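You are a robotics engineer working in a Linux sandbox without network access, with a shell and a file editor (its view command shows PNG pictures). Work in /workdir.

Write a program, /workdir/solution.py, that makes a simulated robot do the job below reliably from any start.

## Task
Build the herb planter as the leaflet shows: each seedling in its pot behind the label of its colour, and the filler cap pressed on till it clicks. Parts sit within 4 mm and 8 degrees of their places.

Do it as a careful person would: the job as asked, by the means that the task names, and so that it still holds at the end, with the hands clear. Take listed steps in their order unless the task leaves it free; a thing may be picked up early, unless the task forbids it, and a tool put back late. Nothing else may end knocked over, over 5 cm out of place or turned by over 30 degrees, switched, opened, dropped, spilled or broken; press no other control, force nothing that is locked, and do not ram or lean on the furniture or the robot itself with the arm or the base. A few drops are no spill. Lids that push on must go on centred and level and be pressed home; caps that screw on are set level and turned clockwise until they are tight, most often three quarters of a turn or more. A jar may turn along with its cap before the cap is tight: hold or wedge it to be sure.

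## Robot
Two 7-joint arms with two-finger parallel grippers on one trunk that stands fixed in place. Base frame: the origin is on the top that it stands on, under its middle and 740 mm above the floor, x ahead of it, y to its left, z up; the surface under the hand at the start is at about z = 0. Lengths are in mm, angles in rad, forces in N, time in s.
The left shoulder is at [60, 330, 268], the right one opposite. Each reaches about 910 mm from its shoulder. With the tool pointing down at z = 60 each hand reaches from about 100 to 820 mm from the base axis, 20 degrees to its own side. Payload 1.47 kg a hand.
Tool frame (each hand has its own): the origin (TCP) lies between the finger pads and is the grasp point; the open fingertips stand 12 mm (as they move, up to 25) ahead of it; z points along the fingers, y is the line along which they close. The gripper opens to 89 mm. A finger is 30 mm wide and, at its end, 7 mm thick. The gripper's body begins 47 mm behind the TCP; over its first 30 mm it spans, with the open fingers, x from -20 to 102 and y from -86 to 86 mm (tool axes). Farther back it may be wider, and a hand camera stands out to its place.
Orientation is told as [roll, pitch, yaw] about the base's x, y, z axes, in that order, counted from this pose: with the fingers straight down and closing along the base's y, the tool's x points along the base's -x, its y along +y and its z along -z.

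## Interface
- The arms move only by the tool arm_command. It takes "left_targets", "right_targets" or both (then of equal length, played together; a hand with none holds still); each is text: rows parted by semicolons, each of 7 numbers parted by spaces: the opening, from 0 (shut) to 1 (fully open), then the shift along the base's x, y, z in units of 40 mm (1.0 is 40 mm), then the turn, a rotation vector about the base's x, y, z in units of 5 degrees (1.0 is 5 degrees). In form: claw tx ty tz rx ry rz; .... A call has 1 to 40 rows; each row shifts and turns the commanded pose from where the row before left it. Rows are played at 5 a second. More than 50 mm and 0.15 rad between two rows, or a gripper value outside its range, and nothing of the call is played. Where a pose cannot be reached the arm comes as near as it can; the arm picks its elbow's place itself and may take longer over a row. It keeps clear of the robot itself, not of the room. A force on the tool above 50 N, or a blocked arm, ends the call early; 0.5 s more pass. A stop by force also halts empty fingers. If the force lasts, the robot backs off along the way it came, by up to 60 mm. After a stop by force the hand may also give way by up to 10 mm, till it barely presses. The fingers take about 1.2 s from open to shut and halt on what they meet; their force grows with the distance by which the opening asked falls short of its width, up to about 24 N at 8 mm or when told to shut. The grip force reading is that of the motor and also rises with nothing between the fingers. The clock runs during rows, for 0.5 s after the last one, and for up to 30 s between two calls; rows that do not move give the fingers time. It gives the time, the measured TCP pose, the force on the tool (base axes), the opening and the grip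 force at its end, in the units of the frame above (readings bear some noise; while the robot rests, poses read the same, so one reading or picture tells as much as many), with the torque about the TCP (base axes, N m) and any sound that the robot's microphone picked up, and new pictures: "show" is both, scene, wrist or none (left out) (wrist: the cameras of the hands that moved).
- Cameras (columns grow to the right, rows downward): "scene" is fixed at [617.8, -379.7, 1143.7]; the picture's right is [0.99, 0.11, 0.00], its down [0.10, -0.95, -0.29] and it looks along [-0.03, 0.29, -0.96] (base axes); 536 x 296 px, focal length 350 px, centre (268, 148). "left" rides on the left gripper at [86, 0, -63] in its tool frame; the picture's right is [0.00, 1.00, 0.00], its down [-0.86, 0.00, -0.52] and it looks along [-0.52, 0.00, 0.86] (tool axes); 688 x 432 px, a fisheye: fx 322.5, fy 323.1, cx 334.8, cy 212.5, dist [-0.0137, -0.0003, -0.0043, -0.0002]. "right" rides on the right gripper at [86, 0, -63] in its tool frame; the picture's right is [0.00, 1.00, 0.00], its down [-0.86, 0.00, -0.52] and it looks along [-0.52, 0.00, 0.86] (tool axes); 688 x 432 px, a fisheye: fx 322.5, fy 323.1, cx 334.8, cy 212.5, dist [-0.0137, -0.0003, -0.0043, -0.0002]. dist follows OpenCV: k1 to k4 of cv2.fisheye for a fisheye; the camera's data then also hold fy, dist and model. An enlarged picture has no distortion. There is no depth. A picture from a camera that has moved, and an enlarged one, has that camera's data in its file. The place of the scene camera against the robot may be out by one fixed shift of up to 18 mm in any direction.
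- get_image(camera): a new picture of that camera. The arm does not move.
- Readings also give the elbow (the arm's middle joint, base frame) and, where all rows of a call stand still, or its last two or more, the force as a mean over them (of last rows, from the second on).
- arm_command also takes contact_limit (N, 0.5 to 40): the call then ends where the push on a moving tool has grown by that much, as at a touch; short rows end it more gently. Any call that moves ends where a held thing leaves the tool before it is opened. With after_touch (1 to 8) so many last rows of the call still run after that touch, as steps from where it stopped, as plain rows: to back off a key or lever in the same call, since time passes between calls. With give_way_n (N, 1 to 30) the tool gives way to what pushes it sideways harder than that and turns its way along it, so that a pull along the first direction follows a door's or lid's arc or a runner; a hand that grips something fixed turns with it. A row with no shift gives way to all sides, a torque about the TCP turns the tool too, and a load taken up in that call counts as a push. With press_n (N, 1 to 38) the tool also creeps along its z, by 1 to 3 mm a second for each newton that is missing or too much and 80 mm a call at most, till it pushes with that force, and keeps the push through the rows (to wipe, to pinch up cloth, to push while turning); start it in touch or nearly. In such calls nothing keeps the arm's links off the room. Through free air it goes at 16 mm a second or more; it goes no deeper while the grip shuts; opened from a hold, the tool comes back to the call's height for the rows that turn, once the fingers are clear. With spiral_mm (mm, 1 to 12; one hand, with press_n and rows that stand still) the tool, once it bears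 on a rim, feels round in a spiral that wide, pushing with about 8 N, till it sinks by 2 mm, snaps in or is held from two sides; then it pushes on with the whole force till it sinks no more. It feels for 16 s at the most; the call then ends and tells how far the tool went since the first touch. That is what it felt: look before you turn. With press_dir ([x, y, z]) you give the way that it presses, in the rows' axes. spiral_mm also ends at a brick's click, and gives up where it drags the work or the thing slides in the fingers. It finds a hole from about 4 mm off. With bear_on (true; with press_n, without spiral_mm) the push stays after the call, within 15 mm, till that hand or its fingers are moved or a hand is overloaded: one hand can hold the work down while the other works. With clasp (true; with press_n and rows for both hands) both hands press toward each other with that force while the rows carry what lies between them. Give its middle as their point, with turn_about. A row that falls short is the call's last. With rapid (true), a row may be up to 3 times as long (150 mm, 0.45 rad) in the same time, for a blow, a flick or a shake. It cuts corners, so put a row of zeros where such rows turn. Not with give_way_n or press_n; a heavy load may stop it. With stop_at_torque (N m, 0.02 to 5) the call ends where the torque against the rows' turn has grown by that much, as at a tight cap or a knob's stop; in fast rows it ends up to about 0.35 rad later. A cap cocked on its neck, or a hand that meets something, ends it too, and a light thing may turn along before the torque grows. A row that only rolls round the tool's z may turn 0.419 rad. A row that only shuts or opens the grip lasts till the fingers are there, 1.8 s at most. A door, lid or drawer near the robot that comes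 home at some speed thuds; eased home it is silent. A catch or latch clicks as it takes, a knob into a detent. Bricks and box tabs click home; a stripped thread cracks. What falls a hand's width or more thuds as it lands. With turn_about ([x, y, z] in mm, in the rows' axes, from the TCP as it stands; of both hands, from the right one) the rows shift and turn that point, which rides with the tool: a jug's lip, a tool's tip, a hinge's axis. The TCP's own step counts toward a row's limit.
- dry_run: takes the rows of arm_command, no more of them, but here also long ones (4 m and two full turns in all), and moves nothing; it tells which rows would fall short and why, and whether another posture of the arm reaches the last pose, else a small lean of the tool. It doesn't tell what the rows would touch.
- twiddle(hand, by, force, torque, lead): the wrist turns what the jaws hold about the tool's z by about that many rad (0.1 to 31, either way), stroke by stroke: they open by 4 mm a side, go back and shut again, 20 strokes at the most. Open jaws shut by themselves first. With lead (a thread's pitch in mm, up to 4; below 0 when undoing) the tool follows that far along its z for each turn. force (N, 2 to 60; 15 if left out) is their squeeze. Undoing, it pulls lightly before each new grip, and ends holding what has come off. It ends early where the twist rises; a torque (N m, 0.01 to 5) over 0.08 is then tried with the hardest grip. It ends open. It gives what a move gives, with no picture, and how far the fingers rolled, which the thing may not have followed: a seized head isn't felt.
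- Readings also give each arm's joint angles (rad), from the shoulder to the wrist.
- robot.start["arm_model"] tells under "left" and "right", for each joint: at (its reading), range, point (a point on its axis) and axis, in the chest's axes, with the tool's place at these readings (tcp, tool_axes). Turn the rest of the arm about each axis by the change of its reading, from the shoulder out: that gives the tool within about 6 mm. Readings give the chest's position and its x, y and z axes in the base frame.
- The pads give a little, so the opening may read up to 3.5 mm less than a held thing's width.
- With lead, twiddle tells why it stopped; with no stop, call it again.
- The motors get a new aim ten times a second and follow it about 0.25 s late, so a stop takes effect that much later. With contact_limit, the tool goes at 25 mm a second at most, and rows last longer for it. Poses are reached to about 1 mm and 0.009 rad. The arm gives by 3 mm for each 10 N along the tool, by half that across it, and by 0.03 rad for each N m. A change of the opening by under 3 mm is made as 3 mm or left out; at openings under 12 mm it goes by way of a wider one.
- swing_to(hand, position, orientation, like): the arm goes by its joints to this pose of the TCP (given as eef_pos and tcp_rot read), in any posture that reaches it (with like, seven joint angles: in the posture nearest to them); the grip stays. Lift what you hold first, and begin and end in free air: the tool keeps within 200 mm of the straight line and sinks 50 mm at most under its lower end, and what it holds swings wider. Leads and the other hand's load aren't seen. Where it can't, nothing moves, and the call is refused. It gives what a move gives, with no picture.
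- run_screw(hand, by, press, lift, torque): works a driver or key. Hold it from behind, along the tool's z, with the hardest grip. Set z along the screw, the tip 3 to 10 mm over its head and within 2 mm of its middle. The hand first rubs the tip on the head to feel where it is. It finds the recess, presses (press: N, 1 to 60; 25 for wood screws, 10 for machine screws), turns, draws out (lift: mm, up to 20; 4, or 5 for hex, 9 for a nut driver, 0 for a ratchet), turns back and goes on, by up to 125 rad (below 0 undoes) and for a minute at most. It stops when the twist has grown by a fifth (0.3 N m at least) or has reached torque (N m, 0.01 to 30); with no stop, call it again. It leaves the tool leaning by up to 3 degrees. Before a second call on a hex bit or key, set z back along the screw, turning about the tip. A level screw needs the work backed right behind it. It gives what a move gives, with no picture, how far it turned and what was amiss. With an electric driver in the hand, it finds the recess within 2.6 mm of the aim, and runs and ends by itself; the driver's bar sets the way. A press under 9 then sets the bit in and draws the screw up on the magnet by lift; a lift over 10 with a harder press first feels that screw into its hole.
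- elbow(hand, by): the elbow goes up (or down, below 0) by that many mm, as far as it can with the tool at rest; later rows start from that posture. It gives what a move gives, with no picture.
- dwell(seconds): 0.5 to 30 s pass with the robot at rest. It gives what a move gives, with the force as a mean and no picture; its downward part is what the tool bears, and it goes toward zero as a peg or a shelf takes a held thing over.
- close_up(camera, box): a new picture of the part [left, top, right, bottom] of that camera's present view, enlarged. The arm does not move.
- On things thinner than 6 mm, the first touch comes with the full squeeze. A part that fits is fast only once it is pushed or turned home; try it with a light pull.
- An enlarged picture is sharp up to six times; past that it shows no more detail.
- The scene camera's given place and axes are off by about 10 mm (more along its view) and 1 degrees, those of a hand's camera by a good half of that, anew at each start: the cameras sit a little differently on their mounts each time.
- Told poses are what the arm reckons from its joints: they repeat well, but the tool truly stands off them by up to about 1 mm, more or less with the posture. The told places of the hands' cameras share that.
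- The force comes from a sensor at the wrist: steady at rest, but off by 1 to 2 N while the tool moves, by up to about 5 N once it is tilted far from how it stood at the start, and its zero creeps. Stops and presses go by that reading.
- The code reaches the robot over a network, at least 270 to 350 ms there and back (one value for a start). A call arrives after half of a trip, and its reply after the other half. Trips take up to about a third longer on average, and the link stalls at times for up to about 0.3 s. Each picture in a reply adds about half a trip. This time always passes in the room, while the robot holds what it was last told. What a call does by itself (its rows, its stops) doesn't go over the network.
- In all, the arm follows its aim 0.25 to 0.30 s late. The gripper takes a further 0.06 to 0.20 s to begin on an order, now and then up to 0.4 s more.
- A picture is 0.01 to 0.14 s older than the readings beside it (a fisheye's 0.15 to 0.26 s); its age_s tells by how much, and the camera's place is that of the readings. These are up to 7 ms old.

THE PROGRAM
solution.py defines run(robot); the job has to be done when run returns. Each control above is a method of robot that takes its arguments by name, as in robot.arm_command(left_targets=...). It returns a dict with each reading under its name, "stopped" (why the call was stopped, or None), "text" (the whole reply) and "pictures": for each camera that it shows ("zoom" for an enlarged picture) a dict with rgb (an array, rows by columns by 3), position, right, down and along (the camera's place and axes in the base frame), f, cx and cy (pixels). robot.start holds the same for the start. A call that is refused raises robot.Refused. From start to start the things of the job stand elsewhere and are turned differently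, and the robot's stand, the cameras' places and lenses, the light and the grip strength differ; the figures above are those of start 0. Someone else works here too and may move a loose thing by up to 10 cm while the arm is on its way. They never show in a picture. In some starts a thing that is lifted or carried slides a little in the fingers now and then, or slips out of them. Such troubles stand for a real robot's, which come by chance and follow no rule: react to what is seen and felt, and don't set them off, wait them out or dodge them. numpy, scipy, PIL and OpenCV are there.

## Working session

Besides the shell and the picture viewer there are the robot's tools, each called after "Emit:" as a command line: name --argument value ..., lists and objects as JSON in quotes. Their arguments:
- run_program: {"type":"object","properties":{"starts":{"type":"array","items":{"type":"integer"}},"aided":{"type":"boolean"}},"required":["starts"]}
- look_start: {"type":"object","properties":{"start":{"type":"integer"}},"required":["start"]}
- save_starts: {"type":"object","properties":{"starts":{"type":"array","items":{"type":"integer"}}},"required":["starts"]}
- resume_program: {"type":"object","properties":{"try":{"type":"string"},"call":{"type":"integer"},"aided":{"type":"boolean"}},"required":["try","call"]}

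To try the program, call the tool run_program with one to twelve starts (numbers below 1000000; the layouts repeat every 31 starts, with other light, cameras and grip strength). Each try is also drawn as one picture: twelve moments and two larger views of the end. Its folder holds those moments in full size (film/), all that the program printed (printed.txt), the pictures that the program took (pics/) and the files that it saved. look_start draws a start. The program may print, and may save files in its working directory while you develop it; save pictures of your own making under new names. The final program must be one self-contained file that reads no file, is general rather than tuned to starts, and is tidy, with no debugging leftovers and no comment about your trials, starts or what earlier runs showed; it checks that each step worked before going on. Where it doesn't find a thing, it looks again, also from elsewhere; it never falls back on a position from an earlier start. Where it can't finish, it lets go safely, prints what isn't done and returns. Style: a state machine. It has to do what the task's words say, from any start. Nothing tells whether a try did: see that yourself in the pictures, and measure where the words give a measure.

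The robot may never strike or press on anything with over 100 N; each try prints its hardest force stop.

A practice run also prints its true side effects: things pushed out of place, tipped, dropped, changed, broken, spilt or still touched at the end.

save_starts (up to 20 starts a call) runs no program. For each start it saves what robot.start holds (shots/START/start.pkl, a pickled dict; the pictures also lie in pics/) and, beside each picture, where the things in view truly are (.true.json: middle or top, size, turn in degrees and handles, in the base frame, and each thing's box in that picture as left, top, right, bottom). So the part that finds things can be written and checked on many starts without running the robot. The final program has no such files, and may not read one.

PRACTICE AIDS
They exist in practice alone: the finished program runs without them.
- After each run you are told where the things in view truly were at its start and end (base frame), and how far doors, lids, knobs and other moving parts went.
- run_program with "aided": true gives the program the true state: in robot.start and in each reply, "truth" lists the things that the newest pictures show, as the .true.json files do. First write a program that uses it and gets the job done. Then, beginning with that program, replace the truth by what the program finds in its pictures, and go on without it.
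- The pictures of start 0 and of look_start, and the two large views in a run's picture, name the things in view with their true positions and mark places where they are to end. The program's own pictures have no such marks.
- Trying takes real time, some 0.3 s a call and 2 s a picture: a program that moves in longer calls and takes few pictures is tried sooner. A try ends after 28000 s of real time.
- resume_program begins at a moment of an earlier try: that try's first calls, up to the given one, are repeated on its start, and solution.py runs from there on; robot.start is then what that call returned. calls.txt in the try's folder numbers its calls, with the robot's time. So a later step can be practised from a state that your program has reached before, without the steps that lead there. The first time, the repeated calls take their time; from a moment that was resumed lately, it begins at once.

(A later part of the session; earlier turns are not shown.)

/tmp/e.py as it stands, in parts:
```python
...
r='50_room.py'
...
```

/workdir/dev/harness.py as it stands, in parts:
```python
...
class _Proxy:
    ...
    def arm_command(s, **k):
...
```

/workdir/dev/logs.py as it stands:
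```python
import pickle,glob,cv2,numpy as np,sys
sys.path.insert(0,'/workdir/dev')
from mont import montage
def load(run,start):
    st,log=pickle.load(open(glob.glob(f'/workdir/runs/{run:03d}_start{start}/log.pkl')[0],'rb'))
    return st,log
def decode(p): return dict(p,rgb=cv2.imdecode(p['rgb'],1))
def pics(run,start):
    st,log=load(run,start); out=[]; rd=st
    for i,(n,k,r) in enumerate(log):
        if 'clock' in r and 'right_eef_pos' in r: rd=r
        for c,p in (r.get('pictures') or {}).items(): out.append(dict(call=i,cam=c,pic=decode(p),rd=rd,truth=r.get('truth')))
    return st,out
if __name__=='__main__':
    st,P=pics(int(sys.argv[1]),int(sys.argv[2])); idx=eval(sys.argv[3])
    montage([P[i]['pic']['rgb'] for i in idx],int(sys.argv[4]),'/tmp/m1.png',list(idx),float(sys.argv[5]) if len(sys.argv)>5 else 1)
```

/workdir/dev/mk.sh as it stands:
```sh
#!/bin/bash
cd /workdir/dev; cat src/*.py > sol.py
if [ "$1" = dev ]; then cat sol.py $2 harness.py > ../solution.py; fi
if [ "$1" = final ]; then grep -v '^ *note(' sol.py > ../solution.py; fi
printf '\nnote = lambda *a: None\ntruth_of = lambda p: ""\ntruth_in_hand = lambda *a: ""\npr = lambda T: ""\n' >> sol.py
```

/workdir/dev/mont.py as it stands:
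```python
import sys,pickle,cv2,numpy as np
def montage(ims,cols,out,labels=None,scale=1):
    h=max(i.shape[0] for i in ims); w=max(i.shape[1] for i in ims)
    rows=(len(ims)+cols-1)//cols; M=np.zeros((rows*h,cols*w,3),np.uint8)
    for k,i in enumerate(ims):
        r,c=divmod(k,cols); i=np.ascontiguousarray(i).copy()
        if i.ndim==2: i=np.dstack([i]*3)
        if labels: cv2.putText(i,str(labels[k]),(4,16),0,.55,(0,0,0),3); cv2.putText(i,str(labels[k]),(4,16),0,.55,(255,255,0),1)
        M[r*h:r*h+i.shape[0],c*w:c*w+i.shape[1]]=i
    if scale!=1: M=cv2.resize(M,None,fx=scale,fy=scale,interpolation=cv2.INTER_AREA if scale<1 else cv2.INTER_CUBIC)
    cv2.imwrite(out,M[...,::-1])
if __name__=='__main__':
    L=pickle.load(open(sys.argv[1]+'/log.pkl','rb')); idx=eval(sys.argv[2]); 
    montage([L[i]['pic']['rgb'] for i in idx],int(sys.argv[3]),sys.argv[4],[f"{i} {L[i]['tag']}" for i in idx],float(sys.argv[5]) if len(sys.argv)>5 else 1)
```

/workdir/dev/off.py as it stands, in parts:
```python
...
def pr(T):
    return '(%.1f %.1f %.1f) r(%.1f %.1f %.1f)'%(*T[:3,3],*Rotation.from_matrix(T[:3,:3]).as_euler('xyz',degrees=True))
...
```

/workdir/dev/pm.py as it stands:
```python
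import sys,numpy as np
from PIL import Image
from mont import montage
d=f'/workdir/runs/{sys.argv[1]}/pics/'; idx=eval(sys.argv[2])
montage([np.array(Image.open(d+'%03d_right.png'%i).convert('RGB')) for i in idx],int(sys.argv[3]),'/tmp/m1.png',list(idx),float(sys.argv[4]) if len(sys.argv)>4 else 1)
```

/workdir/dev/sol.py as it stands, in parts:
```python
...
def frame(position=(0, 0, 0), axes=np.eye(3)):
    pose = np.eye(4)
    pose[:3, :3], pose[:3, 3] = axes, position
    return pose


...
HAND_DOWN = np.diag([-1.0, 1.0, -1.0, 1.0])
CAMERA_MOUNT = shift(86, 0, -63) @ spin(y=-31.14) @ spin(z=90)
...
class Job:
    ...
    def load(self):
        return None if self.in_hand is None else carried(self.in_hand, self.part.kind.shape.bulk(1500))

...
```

View /tmp/m1.png

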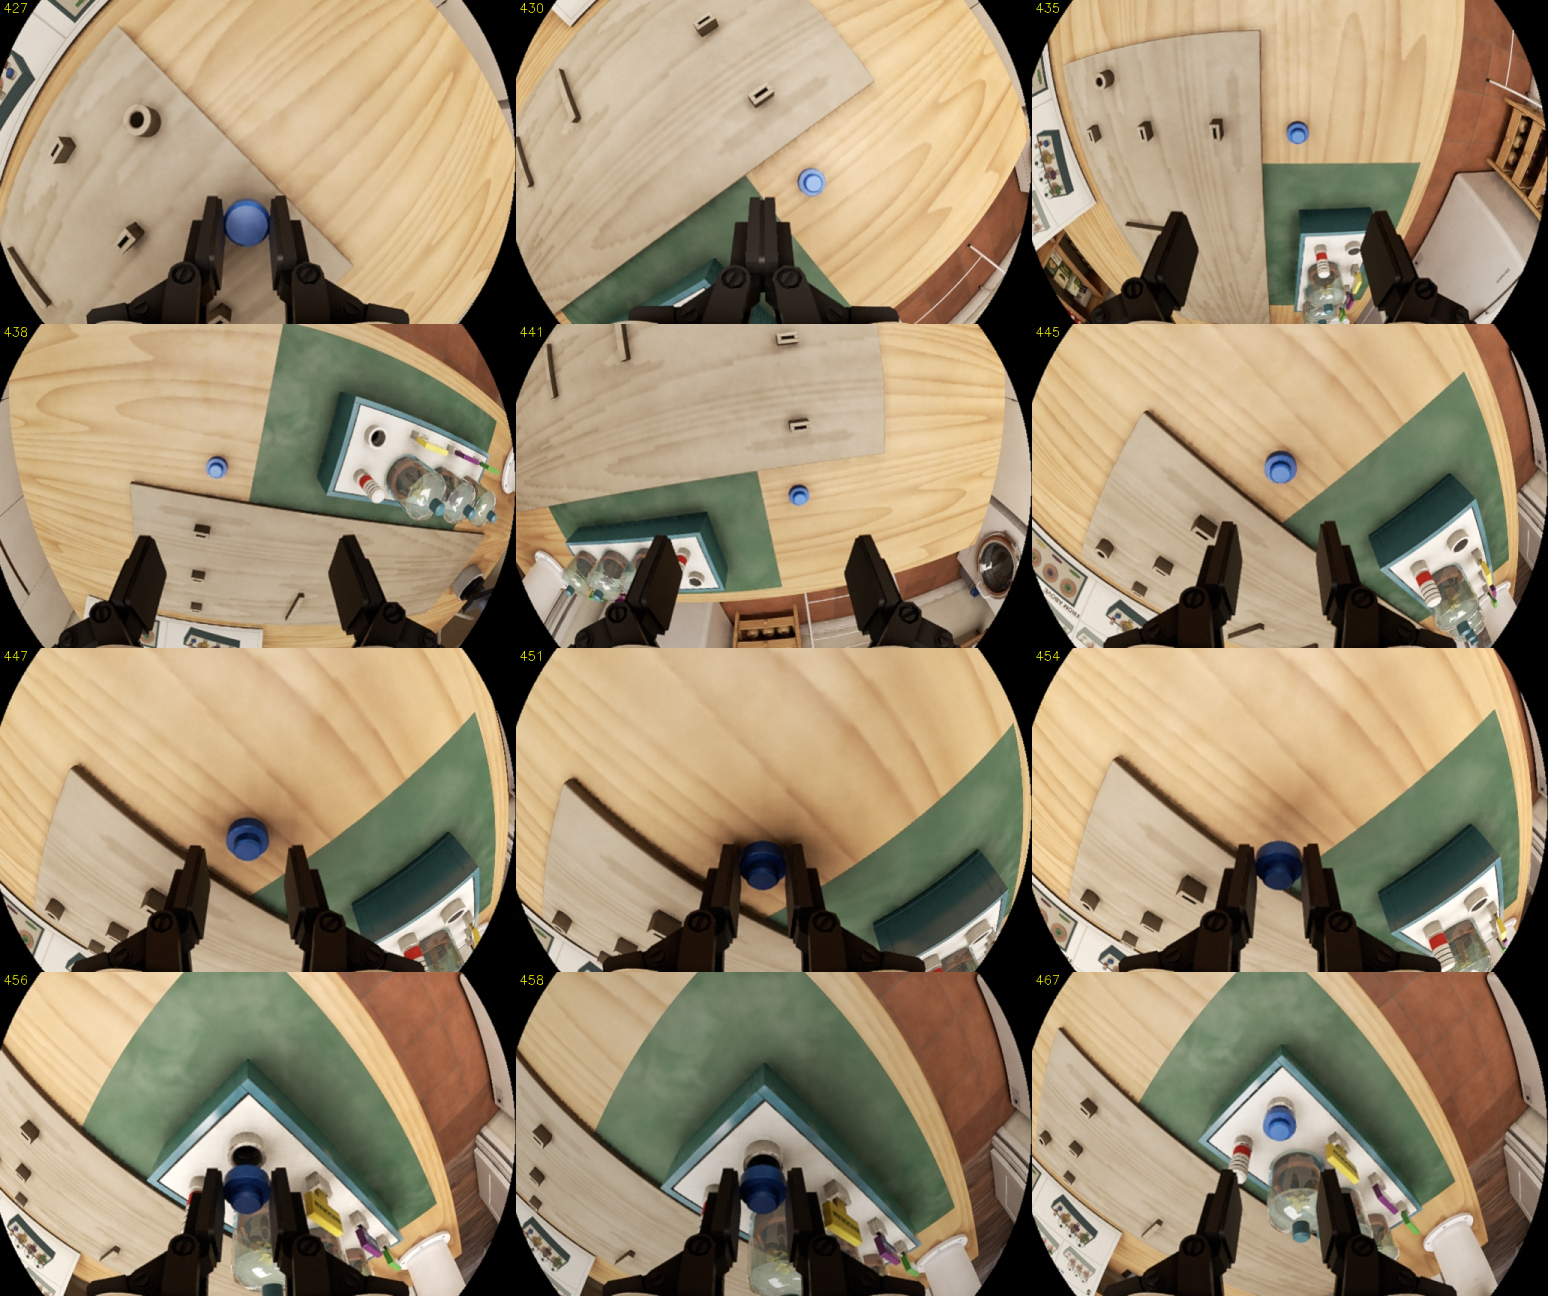

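```bash
cd /workdir/dev; ls ../runs/035_start60/pics/*_right.png | sed 's/.*pics\///; s/_right.png//' | tr '\n' ' '; python3 - <<'E'
import json,glob
for f in sorted(glob.glob('/workdir/runs/035_start60/pics/*_right.json'))[40:]:
    p=json.load(open(f)); print(f[-14:-11],[round(x) for x in p['position']],end='; ')
E
```

```text
000 010 016 020 023 029 032 038 042 046 050 053 060 062 067 069 073 075 081 085 087 092 095 098 100 121 124 126 131 133 135 138 143 147 149 153 155 159 161 165 167 173 176 178 182 185 188 190 196 199 201 206 208 216 219 222 227 229 233 235 237 240 245 248 250 255 257 260 263 268 271 274 276 282 284 287 289 295 298 300 304 306 310 313 317 320 325 327 331 333 336 338 344 347 349 353 355 359 362 366 369 373 375 380 382 385 388 392 395 399 402 405 409 411 416 418 421 424 428 431 435 437 441 443 446 448 453 456 458 463 465 468 475 478 481 487 489 493 495 498 500 505 508 510 519 521 525 527 529 536 540 542 546 548 550 553 560 563 566 570 572 575 578 582 585 588 590 599 602 605 609 611 167 [461, -202, 166]; 173 [462, -203, 205]; 176 [295, -48, 195]; 178 [295, -49, 132]; 182 [294, -49, 109]; 185 [294, -49, 137]; 188 [541, -194, 160]; 190 [540, -195, 152]; 196 [540, -195, 191]; 199 [704, 1, 226]; 201 [704, -1, 177]; 206 [704, -1, 130]; 208 [704, -1, 156]; 216 [639, -18, 238]; 219 [739, -23, 241]; 222 [639, -123, 251]; 227 [599, -28, 238]; 229 [600, -30, 188]; 233 [600, -29, 145]; 235 [600, -29, 171]; 237 [418, -183, 121]; 240 [415, -182, 112]; 245 [415, -182, 143]; 248 [682, -57, 227]; 250 [682, -57, 177]; 255 [682, -57, 132]; 257 [682, -57, 158]; 260 [460, -205, 228]; 263 [460, -205, 298]; 268 [521, -266, 256]; 271 [419, -366, 266]; 274 [337, -123, 190]; 276 [337, -126, 141]; 282 [337, -126, 60]; 284 [337, -126, 79]; 287 [602, -54, 162]; 289 [601, -53,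 152]; 295 [601, -55, 215]; 298 [664, 51, 226]; 300 [663, 52, 176]; 304 [662, 51, 130]; 306 [663, 52, 156]; 310 [442, -193, 227]; 313 [442, -193, 297]; 317 [521, -266, 255]; 320 [419, -366, 266]; 325 [400, -166, 182]; 327 [400, -166, 131]; 331 [400, -167, 99]; 333 [400, -167, 136]; 336 [721, -22, 124]; 338 [721, -24, 114]; 344 [721, -22, 177]; 347 [610, -23, 239]; 349 [608, -23, 188]; 353 [608, -24, 145]; 355 [608, -24, 171]; 359 [485, -182, 153]; 362 [486, -182, 224]; 366 [521, -266, 256]; 369 [418, -367, 266]; 373 [385, -90, 238]; 375 [384, -90, 189]; 380 [386, -90, 145]; 382 [385, -90, 171]; 385 [486, -182, 152]; 388 [486, -182, 222]; 392 [521, -268, 256]; 395 [420, -368, 265]; 399 [556, -267, 258]; 402 [425, -398, 268]; 405 [425, -138, 268]; 409 [440, -134, 239]; 411 [438, -133, 188]; 416 [439, -131, 146]; 418 [439, -132, 172]; 421 [403, -379, 164]; 424 [404, -379, 234]; 428 [520, -267, 257]; 431 [420, -366, 265]; 435 [436, -197, 274]; 437 [435, -190, 223]; 441 [436, -190, 180]; 443 [436, -190, 201]; 446 [619, 34, 153]; 448 [618, 33, 144]; 453 [619, 34, 208]; 456 [619, -33, 239]; 458 [620, -36, 189]; 463 [620, -34, 145]; 465 [620, -34, 171]; 468 [401, -147, 121]; 475 [226, 1, 121]; 478 [344, -118, 240]; 481 [244, -218, 249]; 487 [230, -241, 150]; 489 [230, -240, 102]; 493 [229, -240, 57]; 495 [230, -240, 84]; 498 [592, -102, 165]; 500 [592, -103, 155]; 505 [592, -103, 218]; 508 [664, -45, 227]; 510 [663, -44, 176]; 519 [695, -76, 226]; 521 [695, -75, 176]; 525 [694, -75, 132]; 527 [695, -75, 157]; 529 [476, -225, 198]; 536 [329, -58, 120]; 540 [292, -49, 214]; 542 [293, -50, 163]; 546 [294, -49, 117]; 548 [294, -49, 143]; 550 [470, -198, 184]; 553 [419, -247, 236]; 560 [601, -41, 242]; 563 [671, 33, 226]; 566 [672, 33, 177]; 570 [672, 33, 132]; 572 [672, 34, 158]; 575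 [462, -206, 228]; 578 [462, -206, 298]; 582 [520, -266, 257]; 585 [420, -367, 266]; 588 [450, -447, 172]; 590 [450, -444, 123]; 599 [599, -314, 257]; 602 [466, -445, 269]; 605 [466, -186, 269]; 609 [444, -330, 276]; 611 [444, -335, 228]; 
```

View /workdir/runs/035_start60/film.png

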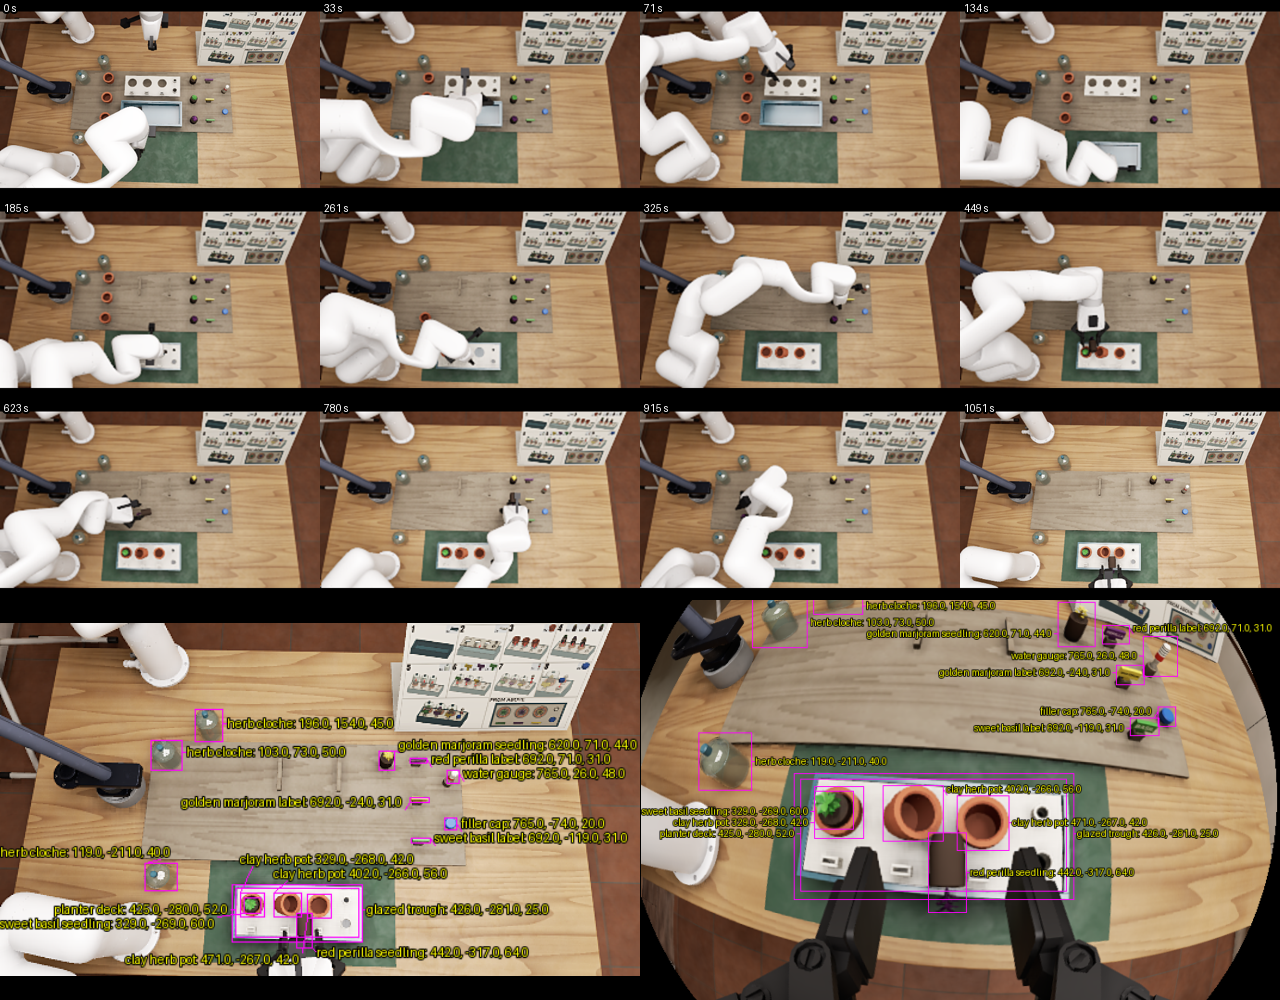

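```bash
cd /workdir/dev; python3 pm.py 035_start60 "[131,133,135,138,143,147,149,153,155,159,161,165,167,173,188,190,196,237,240,245]" 4 0.58
```

```text
(no output)
```

View /tmp/m1.png

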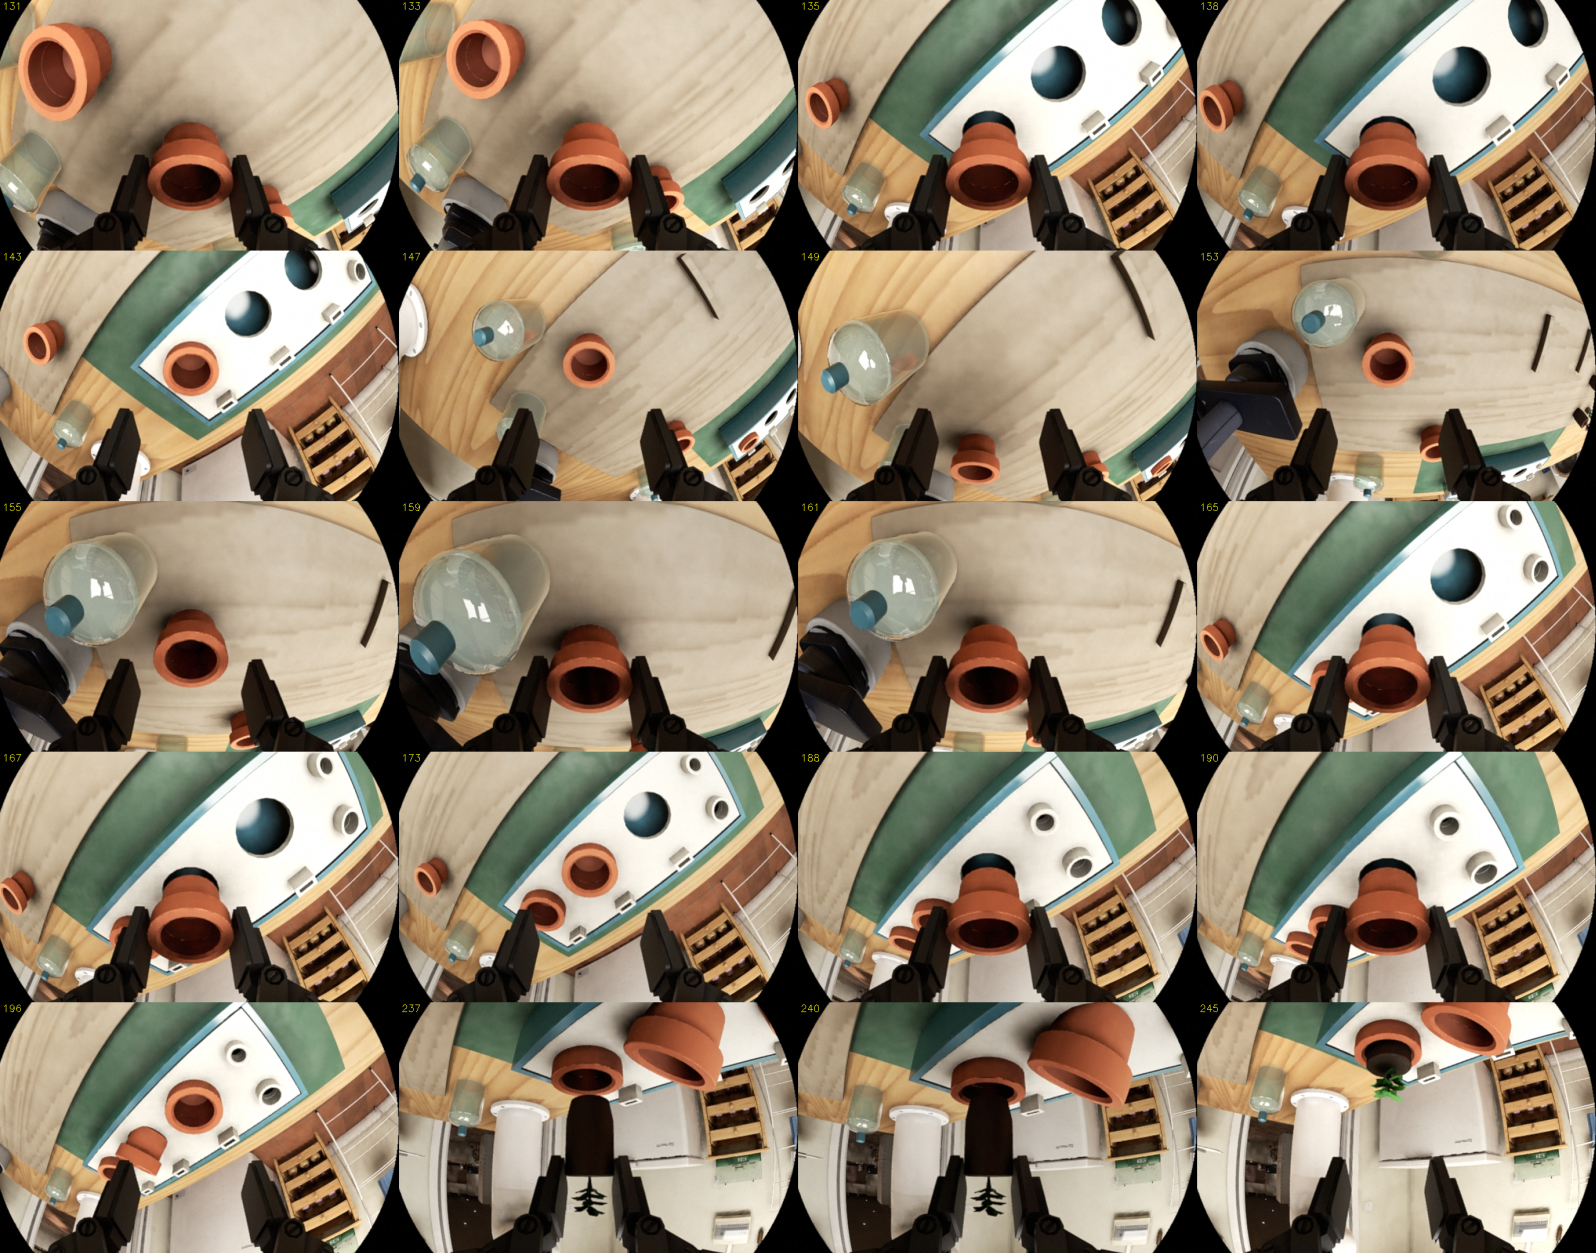

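```bash
cd /workdir/dev; python3 pm.py 035_start60 "[188,190,196,237]" 2 1.15; cat > t51.py <<'E'
from off import *
import json
for i in (165,167,173,188,190,196):
    p=json.load(open('/workdir/runs/035_start60/pics/%03d_right.json'%i))
    T=frame(p['position'],Rotation.from_matrix(np.array([p['right'],p['down'],p['along']]).T).as_matrix())@inv(CAMERA_MOUNT)
    print(i,pr(T@HAND_DOWN))
E
python3 t51.py; grep -n get_image ../runs/035_start60/calls.txt | sed -n 38,47p | tr '\n' ';'; sed -n 148,175p ../runs/035_start60/calls.txt | tr '\n' ';'
```

```text
165 (402.0 -262.6 112.1) r(0.4 -0.2 -134.7)
167 (400.8 -264.1 103.5) r(0.4 -0.2 -134.7)
173 (401.7 -264.5 142.4) r(0.4 -0.2 -134.7)
188 (473.5 -261.8 113.2) r(0.5 -10.2 -135.2)
190 (472.1 -262.7 105.1) r(0.5 -10.2 -135.2)
196 (472.7 -263.2 144.3) r(0.5 -10.2 -135.2)
132:132 256.4 s get_image;135:135 263.0 s get_image;137:137 265.2 s get_image;142:142 275.6 s get_image;145:145 280.5 s get_image;147:147 283.4 s get_image;151:151 289.6 s get_image;153:153 291.7 s get_image;156:156 297.8 s get_image;158:158 299.9 s get_image;148 285.6 s arm_command;149 287.4 s arm_command;150 289.3 s arm_command;151 289.6 s get_image;152 291.4 s arm_command;153 291.7 s get_image;154 295.8 s arm_command;155 297.4 s arm_command;156 297.8 s get_image;157 299.6 s arm_command;158 299.9 s get_image;159 301.8 s arm_command;160 306.3 s arm_command;161 307.9 s arm_command;162 310.1 s arm_command;163 310.4 s get_image;164 311.5 s dry_run;165 315.3 s arm_command;166 315.6 s get_image;167 317.9 s arm_command;168 318.2 s get_image;169 320.1 s arm_command;170 323.1 s arm_command;171 325.2 s arm_command;172 325.5 s get_image;173 327.3 s arm_command;174 327.6 s get_image;175 330.3 s arm_command;
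```

View /tmp/m1.png

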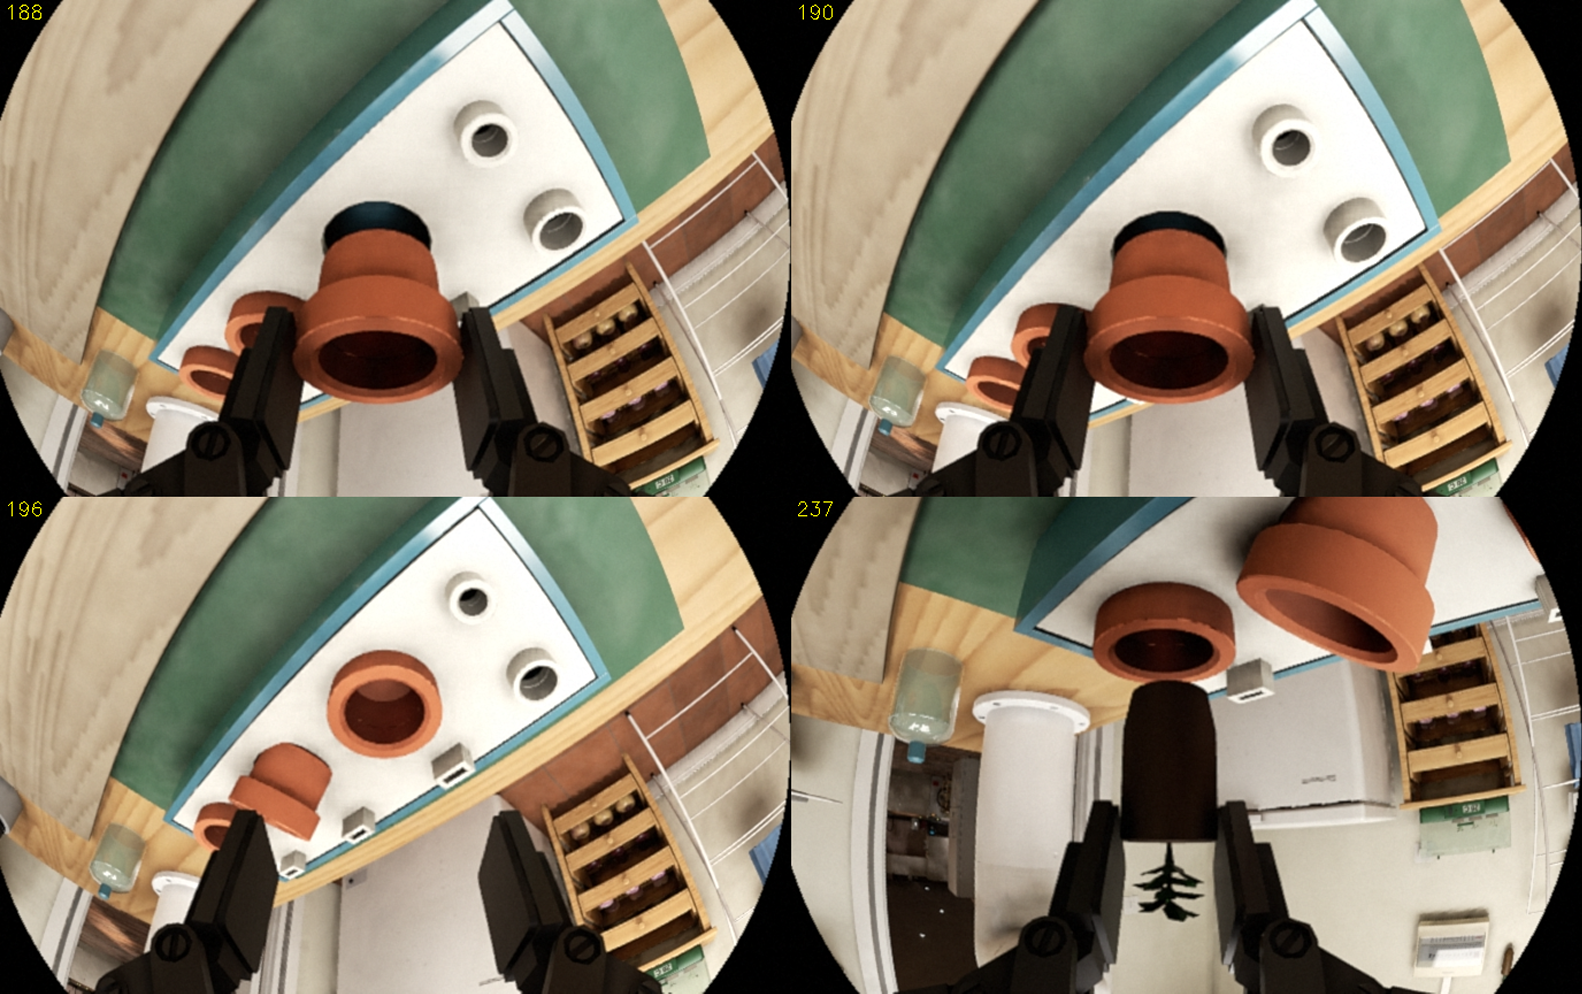

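```bash
cd /workdir; cat > solution.py <<'E'
def run(robot):
    def show(tag, r):
        q = robot.get_image(camera='right')
        print(tag, r.get('right_eef_pos'), r.get('right_contact_force'), r.get('right_gripper_width'), r.get('stopped'), r.get('heard'))
        print('   ', [(t['name'][:9], t['centre'], t.get('tilt')) for t in q['truth'] if 'pot' in t['name'] or 'deck' in t['name']])
    show('after descend', robot.start)
    c = '%.5f' % (65 / 89)
    show('opened', robot.arm_command(right_targets='; '.join([c + ' 0 0 0 0 0 0'] * 2)))
    show('risen', robot.arm_command(right_targets='; '.join([c + ' 0 0 0.35 0 0 0'] * 5 + [c + ' 0 0 0 0 0 0'])))
E
```

```text
(no output)
```

Emit:
resume_program --try "035_start60" --call 160 --aided true

```text
start 60: the program ran to its end; ended at 312 s after 5 calls; force stops 0; side effects: none; picture: runs/036_start60/film.png
truly, at the start (base frame, mm): glazed trough middle [430.0, -96.0, 35.0], turned 0.0 degrees; planter deck middle [430.0, 41.0, 32.0], turned 0.0 degrees; clay herb pot middle [225.0, 71.0, 30.0], turned 0.0 degrees; sweet basil seedling middle [620.0, -24.0, 44.0], turned 0.0 degrees; sweet basil label middle [692.0, -119.0, 31.0], turned 0.0 degrees; herb cloche middle [196.0, 154.0, 45.0], turned 88.0 degrees; clay herb pot middle [225.0, -24.0, 30.0], turned 0.0 degrees; red perilla seedling middle [620.0, -119.0, 44.0], turned 0.0 degrees; red perilla label middle [692.0, 71.0, 31.0], turned 0.0 degrees; herb cloche middle [103.0, 73.0, 50.0], turned 82.0 degrees; clay herb pot middle [225.0, -119.0, 30.0], turned 0.0 degrees; golden marjoram seedling middle [620.0, 71.0, 44.0], turned 0.0 degrees; golden marjoram label middle [692.0, -24.0, 31.0], turned 0.0 degrees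; herb cloche middle [119.0, -211.0, 40.0], turned -53.0 degrees; water gauge middle [765.0, 26.0, 48.0], turned 0.0 degrees; filler cap middle [765.0, -74.0, 20.0], turned 0.0 degrees
truly, at the end (base frame, mm): glazed trough middle [425.0, -279.0, 25.0], turned 0.0 degrees; planter deck middle [425.0, -280.0, 52.0], turned 0.0 degrees; clay herb pot middle [399.0, -266.0, 42.0], turned -34.0 degrees; sweet basil seedling middle [620.0, -24.0, 44.0], turned 0.0 degrees; sweet basil label middle [692.0, -119.0, 31.0], turned 0.0 degrees; herb cloche middle [196.0, 154.0, 45.0], turned 88.0 degrees; clay herb pot middle [331.0, -266.0, 42.0], turned -64.0 degrees; red perilla seedling middle [620.0, -119.0, 44.0], turned 0.0 degrees; red perilla label middle [692.0, 71.0, 31.0], turned 0.0 degrees; herb cloche middle [103.0, 73.0, 50.0], turned 82.0 degrees; clay herb pot middle [470.0, -266.0, 42.0], turned 2.0 degrees; golden marjoram seedling middle [620.0, 71.0, 44.0], turned 0.0 degrees; golden marjoram label middle [692.0, -24.0, 31.0], turned 0.0 degrees; herb cloche middle [119.0, -211.0, 40.0], turned -53.0 degrees; water gauge middle [765.0, 26.0, 48.0], turned 0.0 degrees; filler cap middle [765.0, -74.0, 20.0], turned 0.0 degrees
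after descend [472.4, -263.4, 73.8] [-0.4, 0.3, -1.5] 48.8 stopped in row 17 (right hand): the force on the tool changed by as much as was asked; the commanded pose now lies on the row's line, as far along as the tool got None
    [('planter d', [426.0, -280.0, 52.0], 0), ('clay herb', [401.0, -266.0, 43.0], 1), ('clay herb', [332.0, -265.0, 42.0], 0), ('clay herb', [470.0, -266.0, 44.0], 1)]
opened [472.4, -263.4, 73.7] [-0.8, -0.3, -0.9] 65.2 None None
    [('planter d', [425.0, -280.0, 52.0], 0), ('clay herb', [399.0, -266.0, 42.0], 0), ('clay herb', [331.0, -266.0, 42.0], 0), ('clay herb', [470.0, -266.0, 42.0], 0)]
risen [472.8, -263.6, 144.5] [-0.6, -0.1, -0.8] 65.2 None None
    [('planter d', [425.0, -280.0, 52.0], 0), ('clay herb', [399.0, -266.0, 42.0], 0), ('clay herb', [331.0, -266.0, 42.0], 0), ('clay herb', [470.0, -266.0, 42.0], 0)]
```

```bash
cd /workdir/dev; ./mk.sh final
```

```text
(no output)
```

```bash
cd /workdir; cat > solution.py <<'E'
def run(robot):
    def show(tag, r):
        print(tag, r.get('right_eef_pos'), r.get('right_contact_force'), r.get('stopped'))
        for _ in range(3):
            q = robot.get_image(camera='scene')
            print('   ', [(t['centre'], t.get('tilt'), t.get('yaw')) for t in q['truth'] if 'pot' in t['name'] or 'deck' in t['name']])
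            robot.dwell(seconds=0.5)
    show('start', robot.start)
    z = robot.start['right_eef_pos'][2]
    for to in (78, 74, 72.5, 71.5, 70.5, 69.5, 74):
        n = int(abs(to - z) / 2) + 1
        r = robot.arm_command(right_targets='; '.join(['0 0 0 %.5f 0 0 0' % ((to - z) / 40 / n)] * n + ['0 0 0 0 0 0 0'] * 2))
        z = to
        show(to, r)
E
```

```text
(no output)
```

Emit:
resume_program --try "035_start60" --call 159 --aided true

```text
start 60: the program ran to its end; ended at 358 s after 55 calls; force stops 0; side effects: hp pot2 is still touched; picture: runs/037_start60/film.png
truly, at the start (base frame, mm): glazed trough middle [430.0, -96.0, 35.0], turned 0.0 degrees; planter deck middle [430.0, 41.0, 32.0], turned 0.0 degrees; clay herb pot middle [225.0, 71.0, 30.0], turned 0.0 degrees; sweet basil seedling middle [620.0, -24.0, 44.0], turned 0.0 degrees; sweet basil label middle [692.0, -119.0, 31.0], turned 0.0 degrees; herb cloche middle [196.0, 154.0, 45.0], turned 88.0 degrees; clay herb pot middle [225.0, -24.0, 30.0], turned 0.0 degrees; red perilla seedling middle [620.0, -119.0, 44.0], turned 0.0 degrees; red perilla label middle [692.0, 71.0, 31.0], turned 0.0 degrees; herb cloche middle [103.0, 73.0, 50.0], turned 82.0 degrees; clay herb pot middle [225.0, -119.0, 30.0], turned 0.0 degrees; golden marjoram seedling middle [620.0, 71.0, 44.0], turned 0.0 degrees; golden marjoram label middle [692.0, -24.0, 31.0], turned 0.0 degrees; herb cloche middle [119.0, -211.0, 40.0], turned -53.0 degrees; water gauge middle [765.0, 26.0, 48.0], turned 0.0 degrees; filler cap middle [765.0, -74.0, 20.0], turned 0.0 degrees
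truly, at the end (base frame, mm): glazed trough middle [425.0, -279.0, 25.0], turned 0.0 degrees; planter deck middle [426.0, -279.0, 52.0], turned 0.0 degrees; clay herb pot middle [401.0, -265.0, 42.0], turned -46.0 degrees; sweet basil seedling middle [620.0, -24.0, 44.0], turned 0.0 degrees; sweet basil label middle [692.0, -119.0, 31.0], turned 0.0 degrees; herb cloche middle [196.0, 154.0, 45.0], turned 88.0 degrees; clay herb pot middle [331.0, -265.0, 42.0], turned 0.0 degrees; red perilla seedling middle [620.0, -119.0, 44.0], turned 0.0 degrees; red perilla label middle [692.0, 71.0, 31.0], turned 0.0 degrees; herb cloche middle [103.0, 73.0, 50.0], turned 82.0 degrees; clay herb pot middle [470.0, -265.0, 42.0], turned 0.0 degrees; golden marjoram seedling middle [620.0, 71.0, 44.0], turned 0.0 degrees; golden marjoram label middle [692.0, -24.0, 31.0], turned 0.0 degrees; herb cloche middle [119.0, -211.0, 40.0], turned -53.0 degrees; water gauge middle [765.0, 26.0, 48.0], turned 0.0 degrees; filler cap middle [765.0, -74.0, 20.0], turned 0.0 degrees
0, -265.0, 42.0], 1, 0.0)]
    [([426.0, -279.0, 52.0], 0, 0.0), ([401.0, -265.0, 42.0], 0, -46.0), ([331.0, -265.0, 42.0], 0, 0.0), ([471.0, -265.0, 42.0], 1, 0.0)]
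72.5 [472.6, -263.2, 74.4] [-1.3, -0.1, 2.5] None
    [([426.0, -279.0, 52.0], 0, 0.0), ([401.0, -265.0, 42.0], 0, -46.0), ([331.0, -265.0, 42.0], 0, 0.0), ([471.0, -265.0, 42.0], 0, 0.0)]
    [([426.0, -279.0, 52.0], 0, 0.0), ([401.0, -265.0, 42.0], 0, -46.0), ([331.0, -265.0, 42.0], 0, 0.0), ([471.0, -265.0, 42.0], 0, 0.0)]
    [([426.0, -279.0, 52.0], 0, 0.0), ([401.0, -265.0, 42.0], 0, -46.0), ([331.0, -265.0, 42.0], 0, 0.0), ([471.0, -265.0, 42.0], 0, 0.0)]
71.5 [472.8, -263.2, 74.3] [-1.9, -0.2, 5.1] None
    [([426.0, -279.0, 52.0], 0, 0.0), ([401.0, -265.0, 42.0], 0, -46.0), ([331.0, -265.0, 42.0], 0, 0.0), ([471.0, -265.0, 42.0], 0, 0.0)]
    [([426.0, -279.0, 52.0], 0, 0.0), ([401.0, -265.0, 42.0], 0, -46.0), ([331.0, -265.0, 42.0], 0, 0.0), ([471.0, -265.0, 42.0], 0, 0.0)]
    [([426.0, -279.0, 52.0], 0, 0.0), ([401.0, -265.0, 42.0], 0, -46.0), ([331.0, -265.0, 42.0], 0, 0.0), ([471.0, -265.0, 42.0], 0, 0.0)]
70.5 [473.1, -263.2, 74.3] [-0.7, -0.1, 6.7] None
    [([426.0, -279.0, 52.0], 0, 0.0), ([401.0, -265.0, 42.0], 0, -46.0), ([331.0, -265.0, 42.0], 0, 0.0), ([471.0, -265.0, 42.0], 0, 0.0)]
    [([426.0, -279.0, 52.0], 0, 0.0), ([401.0, -265.0, 42.0], 0, -46.0), ([331.0, -265.0, 42.0], 0, 0.0), ([471.0, -265.0, 42.0], 0, 0.0)]
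    [([426.0, -279.0, 52.0], 0, 0.0), ([401.0, -265.0, 42.0], 0, -46.0), ([331.0, -265.0, 42.0], 0, 0.0), ([471.0, -265.0, 42.0], 0, 0.0)]
69.5 [473.1, -263.2, 74.0] [-1.7, -0.3, 8.8] None
    [([426.0, -279.0, 52.0], 0, 0.0), ([401.0, -265.0, 42.0], 0, -46.0), ([331.0, -265.0, 42.0], 0, 0.0), ([471.0, -265.0, 42.0], 0, 0.0)]
    [([426.0, -279.0, 52.0], 0, 0.0), ([401.0, -265.0, 42.0], 0, -46.0), ([331.0, -265.0, 42.0], 0, 0.0), ([471.0, -265.0, 42.0], 0, 0.0)]
    [([426.0, -279.0, 52.0], 0, 0.0), ([401.0, -265.0, 42.0], 0, -46.0), ([331.0, -265.0, 42.0], 0, 0.0), ([471.0, -265.0, 42.0], 0, 0.0)]
74 [472.0, -263.2, 73.7] [-0.4, -0.1, -0.2] None
    [([426.0, -279.0, 52.0], 0, 0.0), ([401.0, -265.0, 42.0], 0, -46.0), ([331.0, -265.0, 42.0], 0, 0.0), ([470.0, -265.0, 42.0], 0, 0.0)]
    [([426.0, -279.0, 52.0], 0, 0.0), ([401.0, -265.0, 42.0], 0, -46.0), ([331.0, -265.0, 42.0], 0, 0.0), ([470.0, -265.0, 42.0], 0, 0.0)]
    [([426.0, -279.0, 52.0], 0, 0.0), ([401.0, -265.0, 42.0], 0, -46.0), ([331.0, -265.0, 42.0], 0, 0.0), ([470.0, -265.0, 42.0], 0, 0.0)]
```

```bash
cd /workdir/dev; ./mk.sh final; python3 pm.py 035_start60 "[199,201,206,208,216,219,222,227,229,233,235,237]" 3 0.75
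```

```text
(no output)
```

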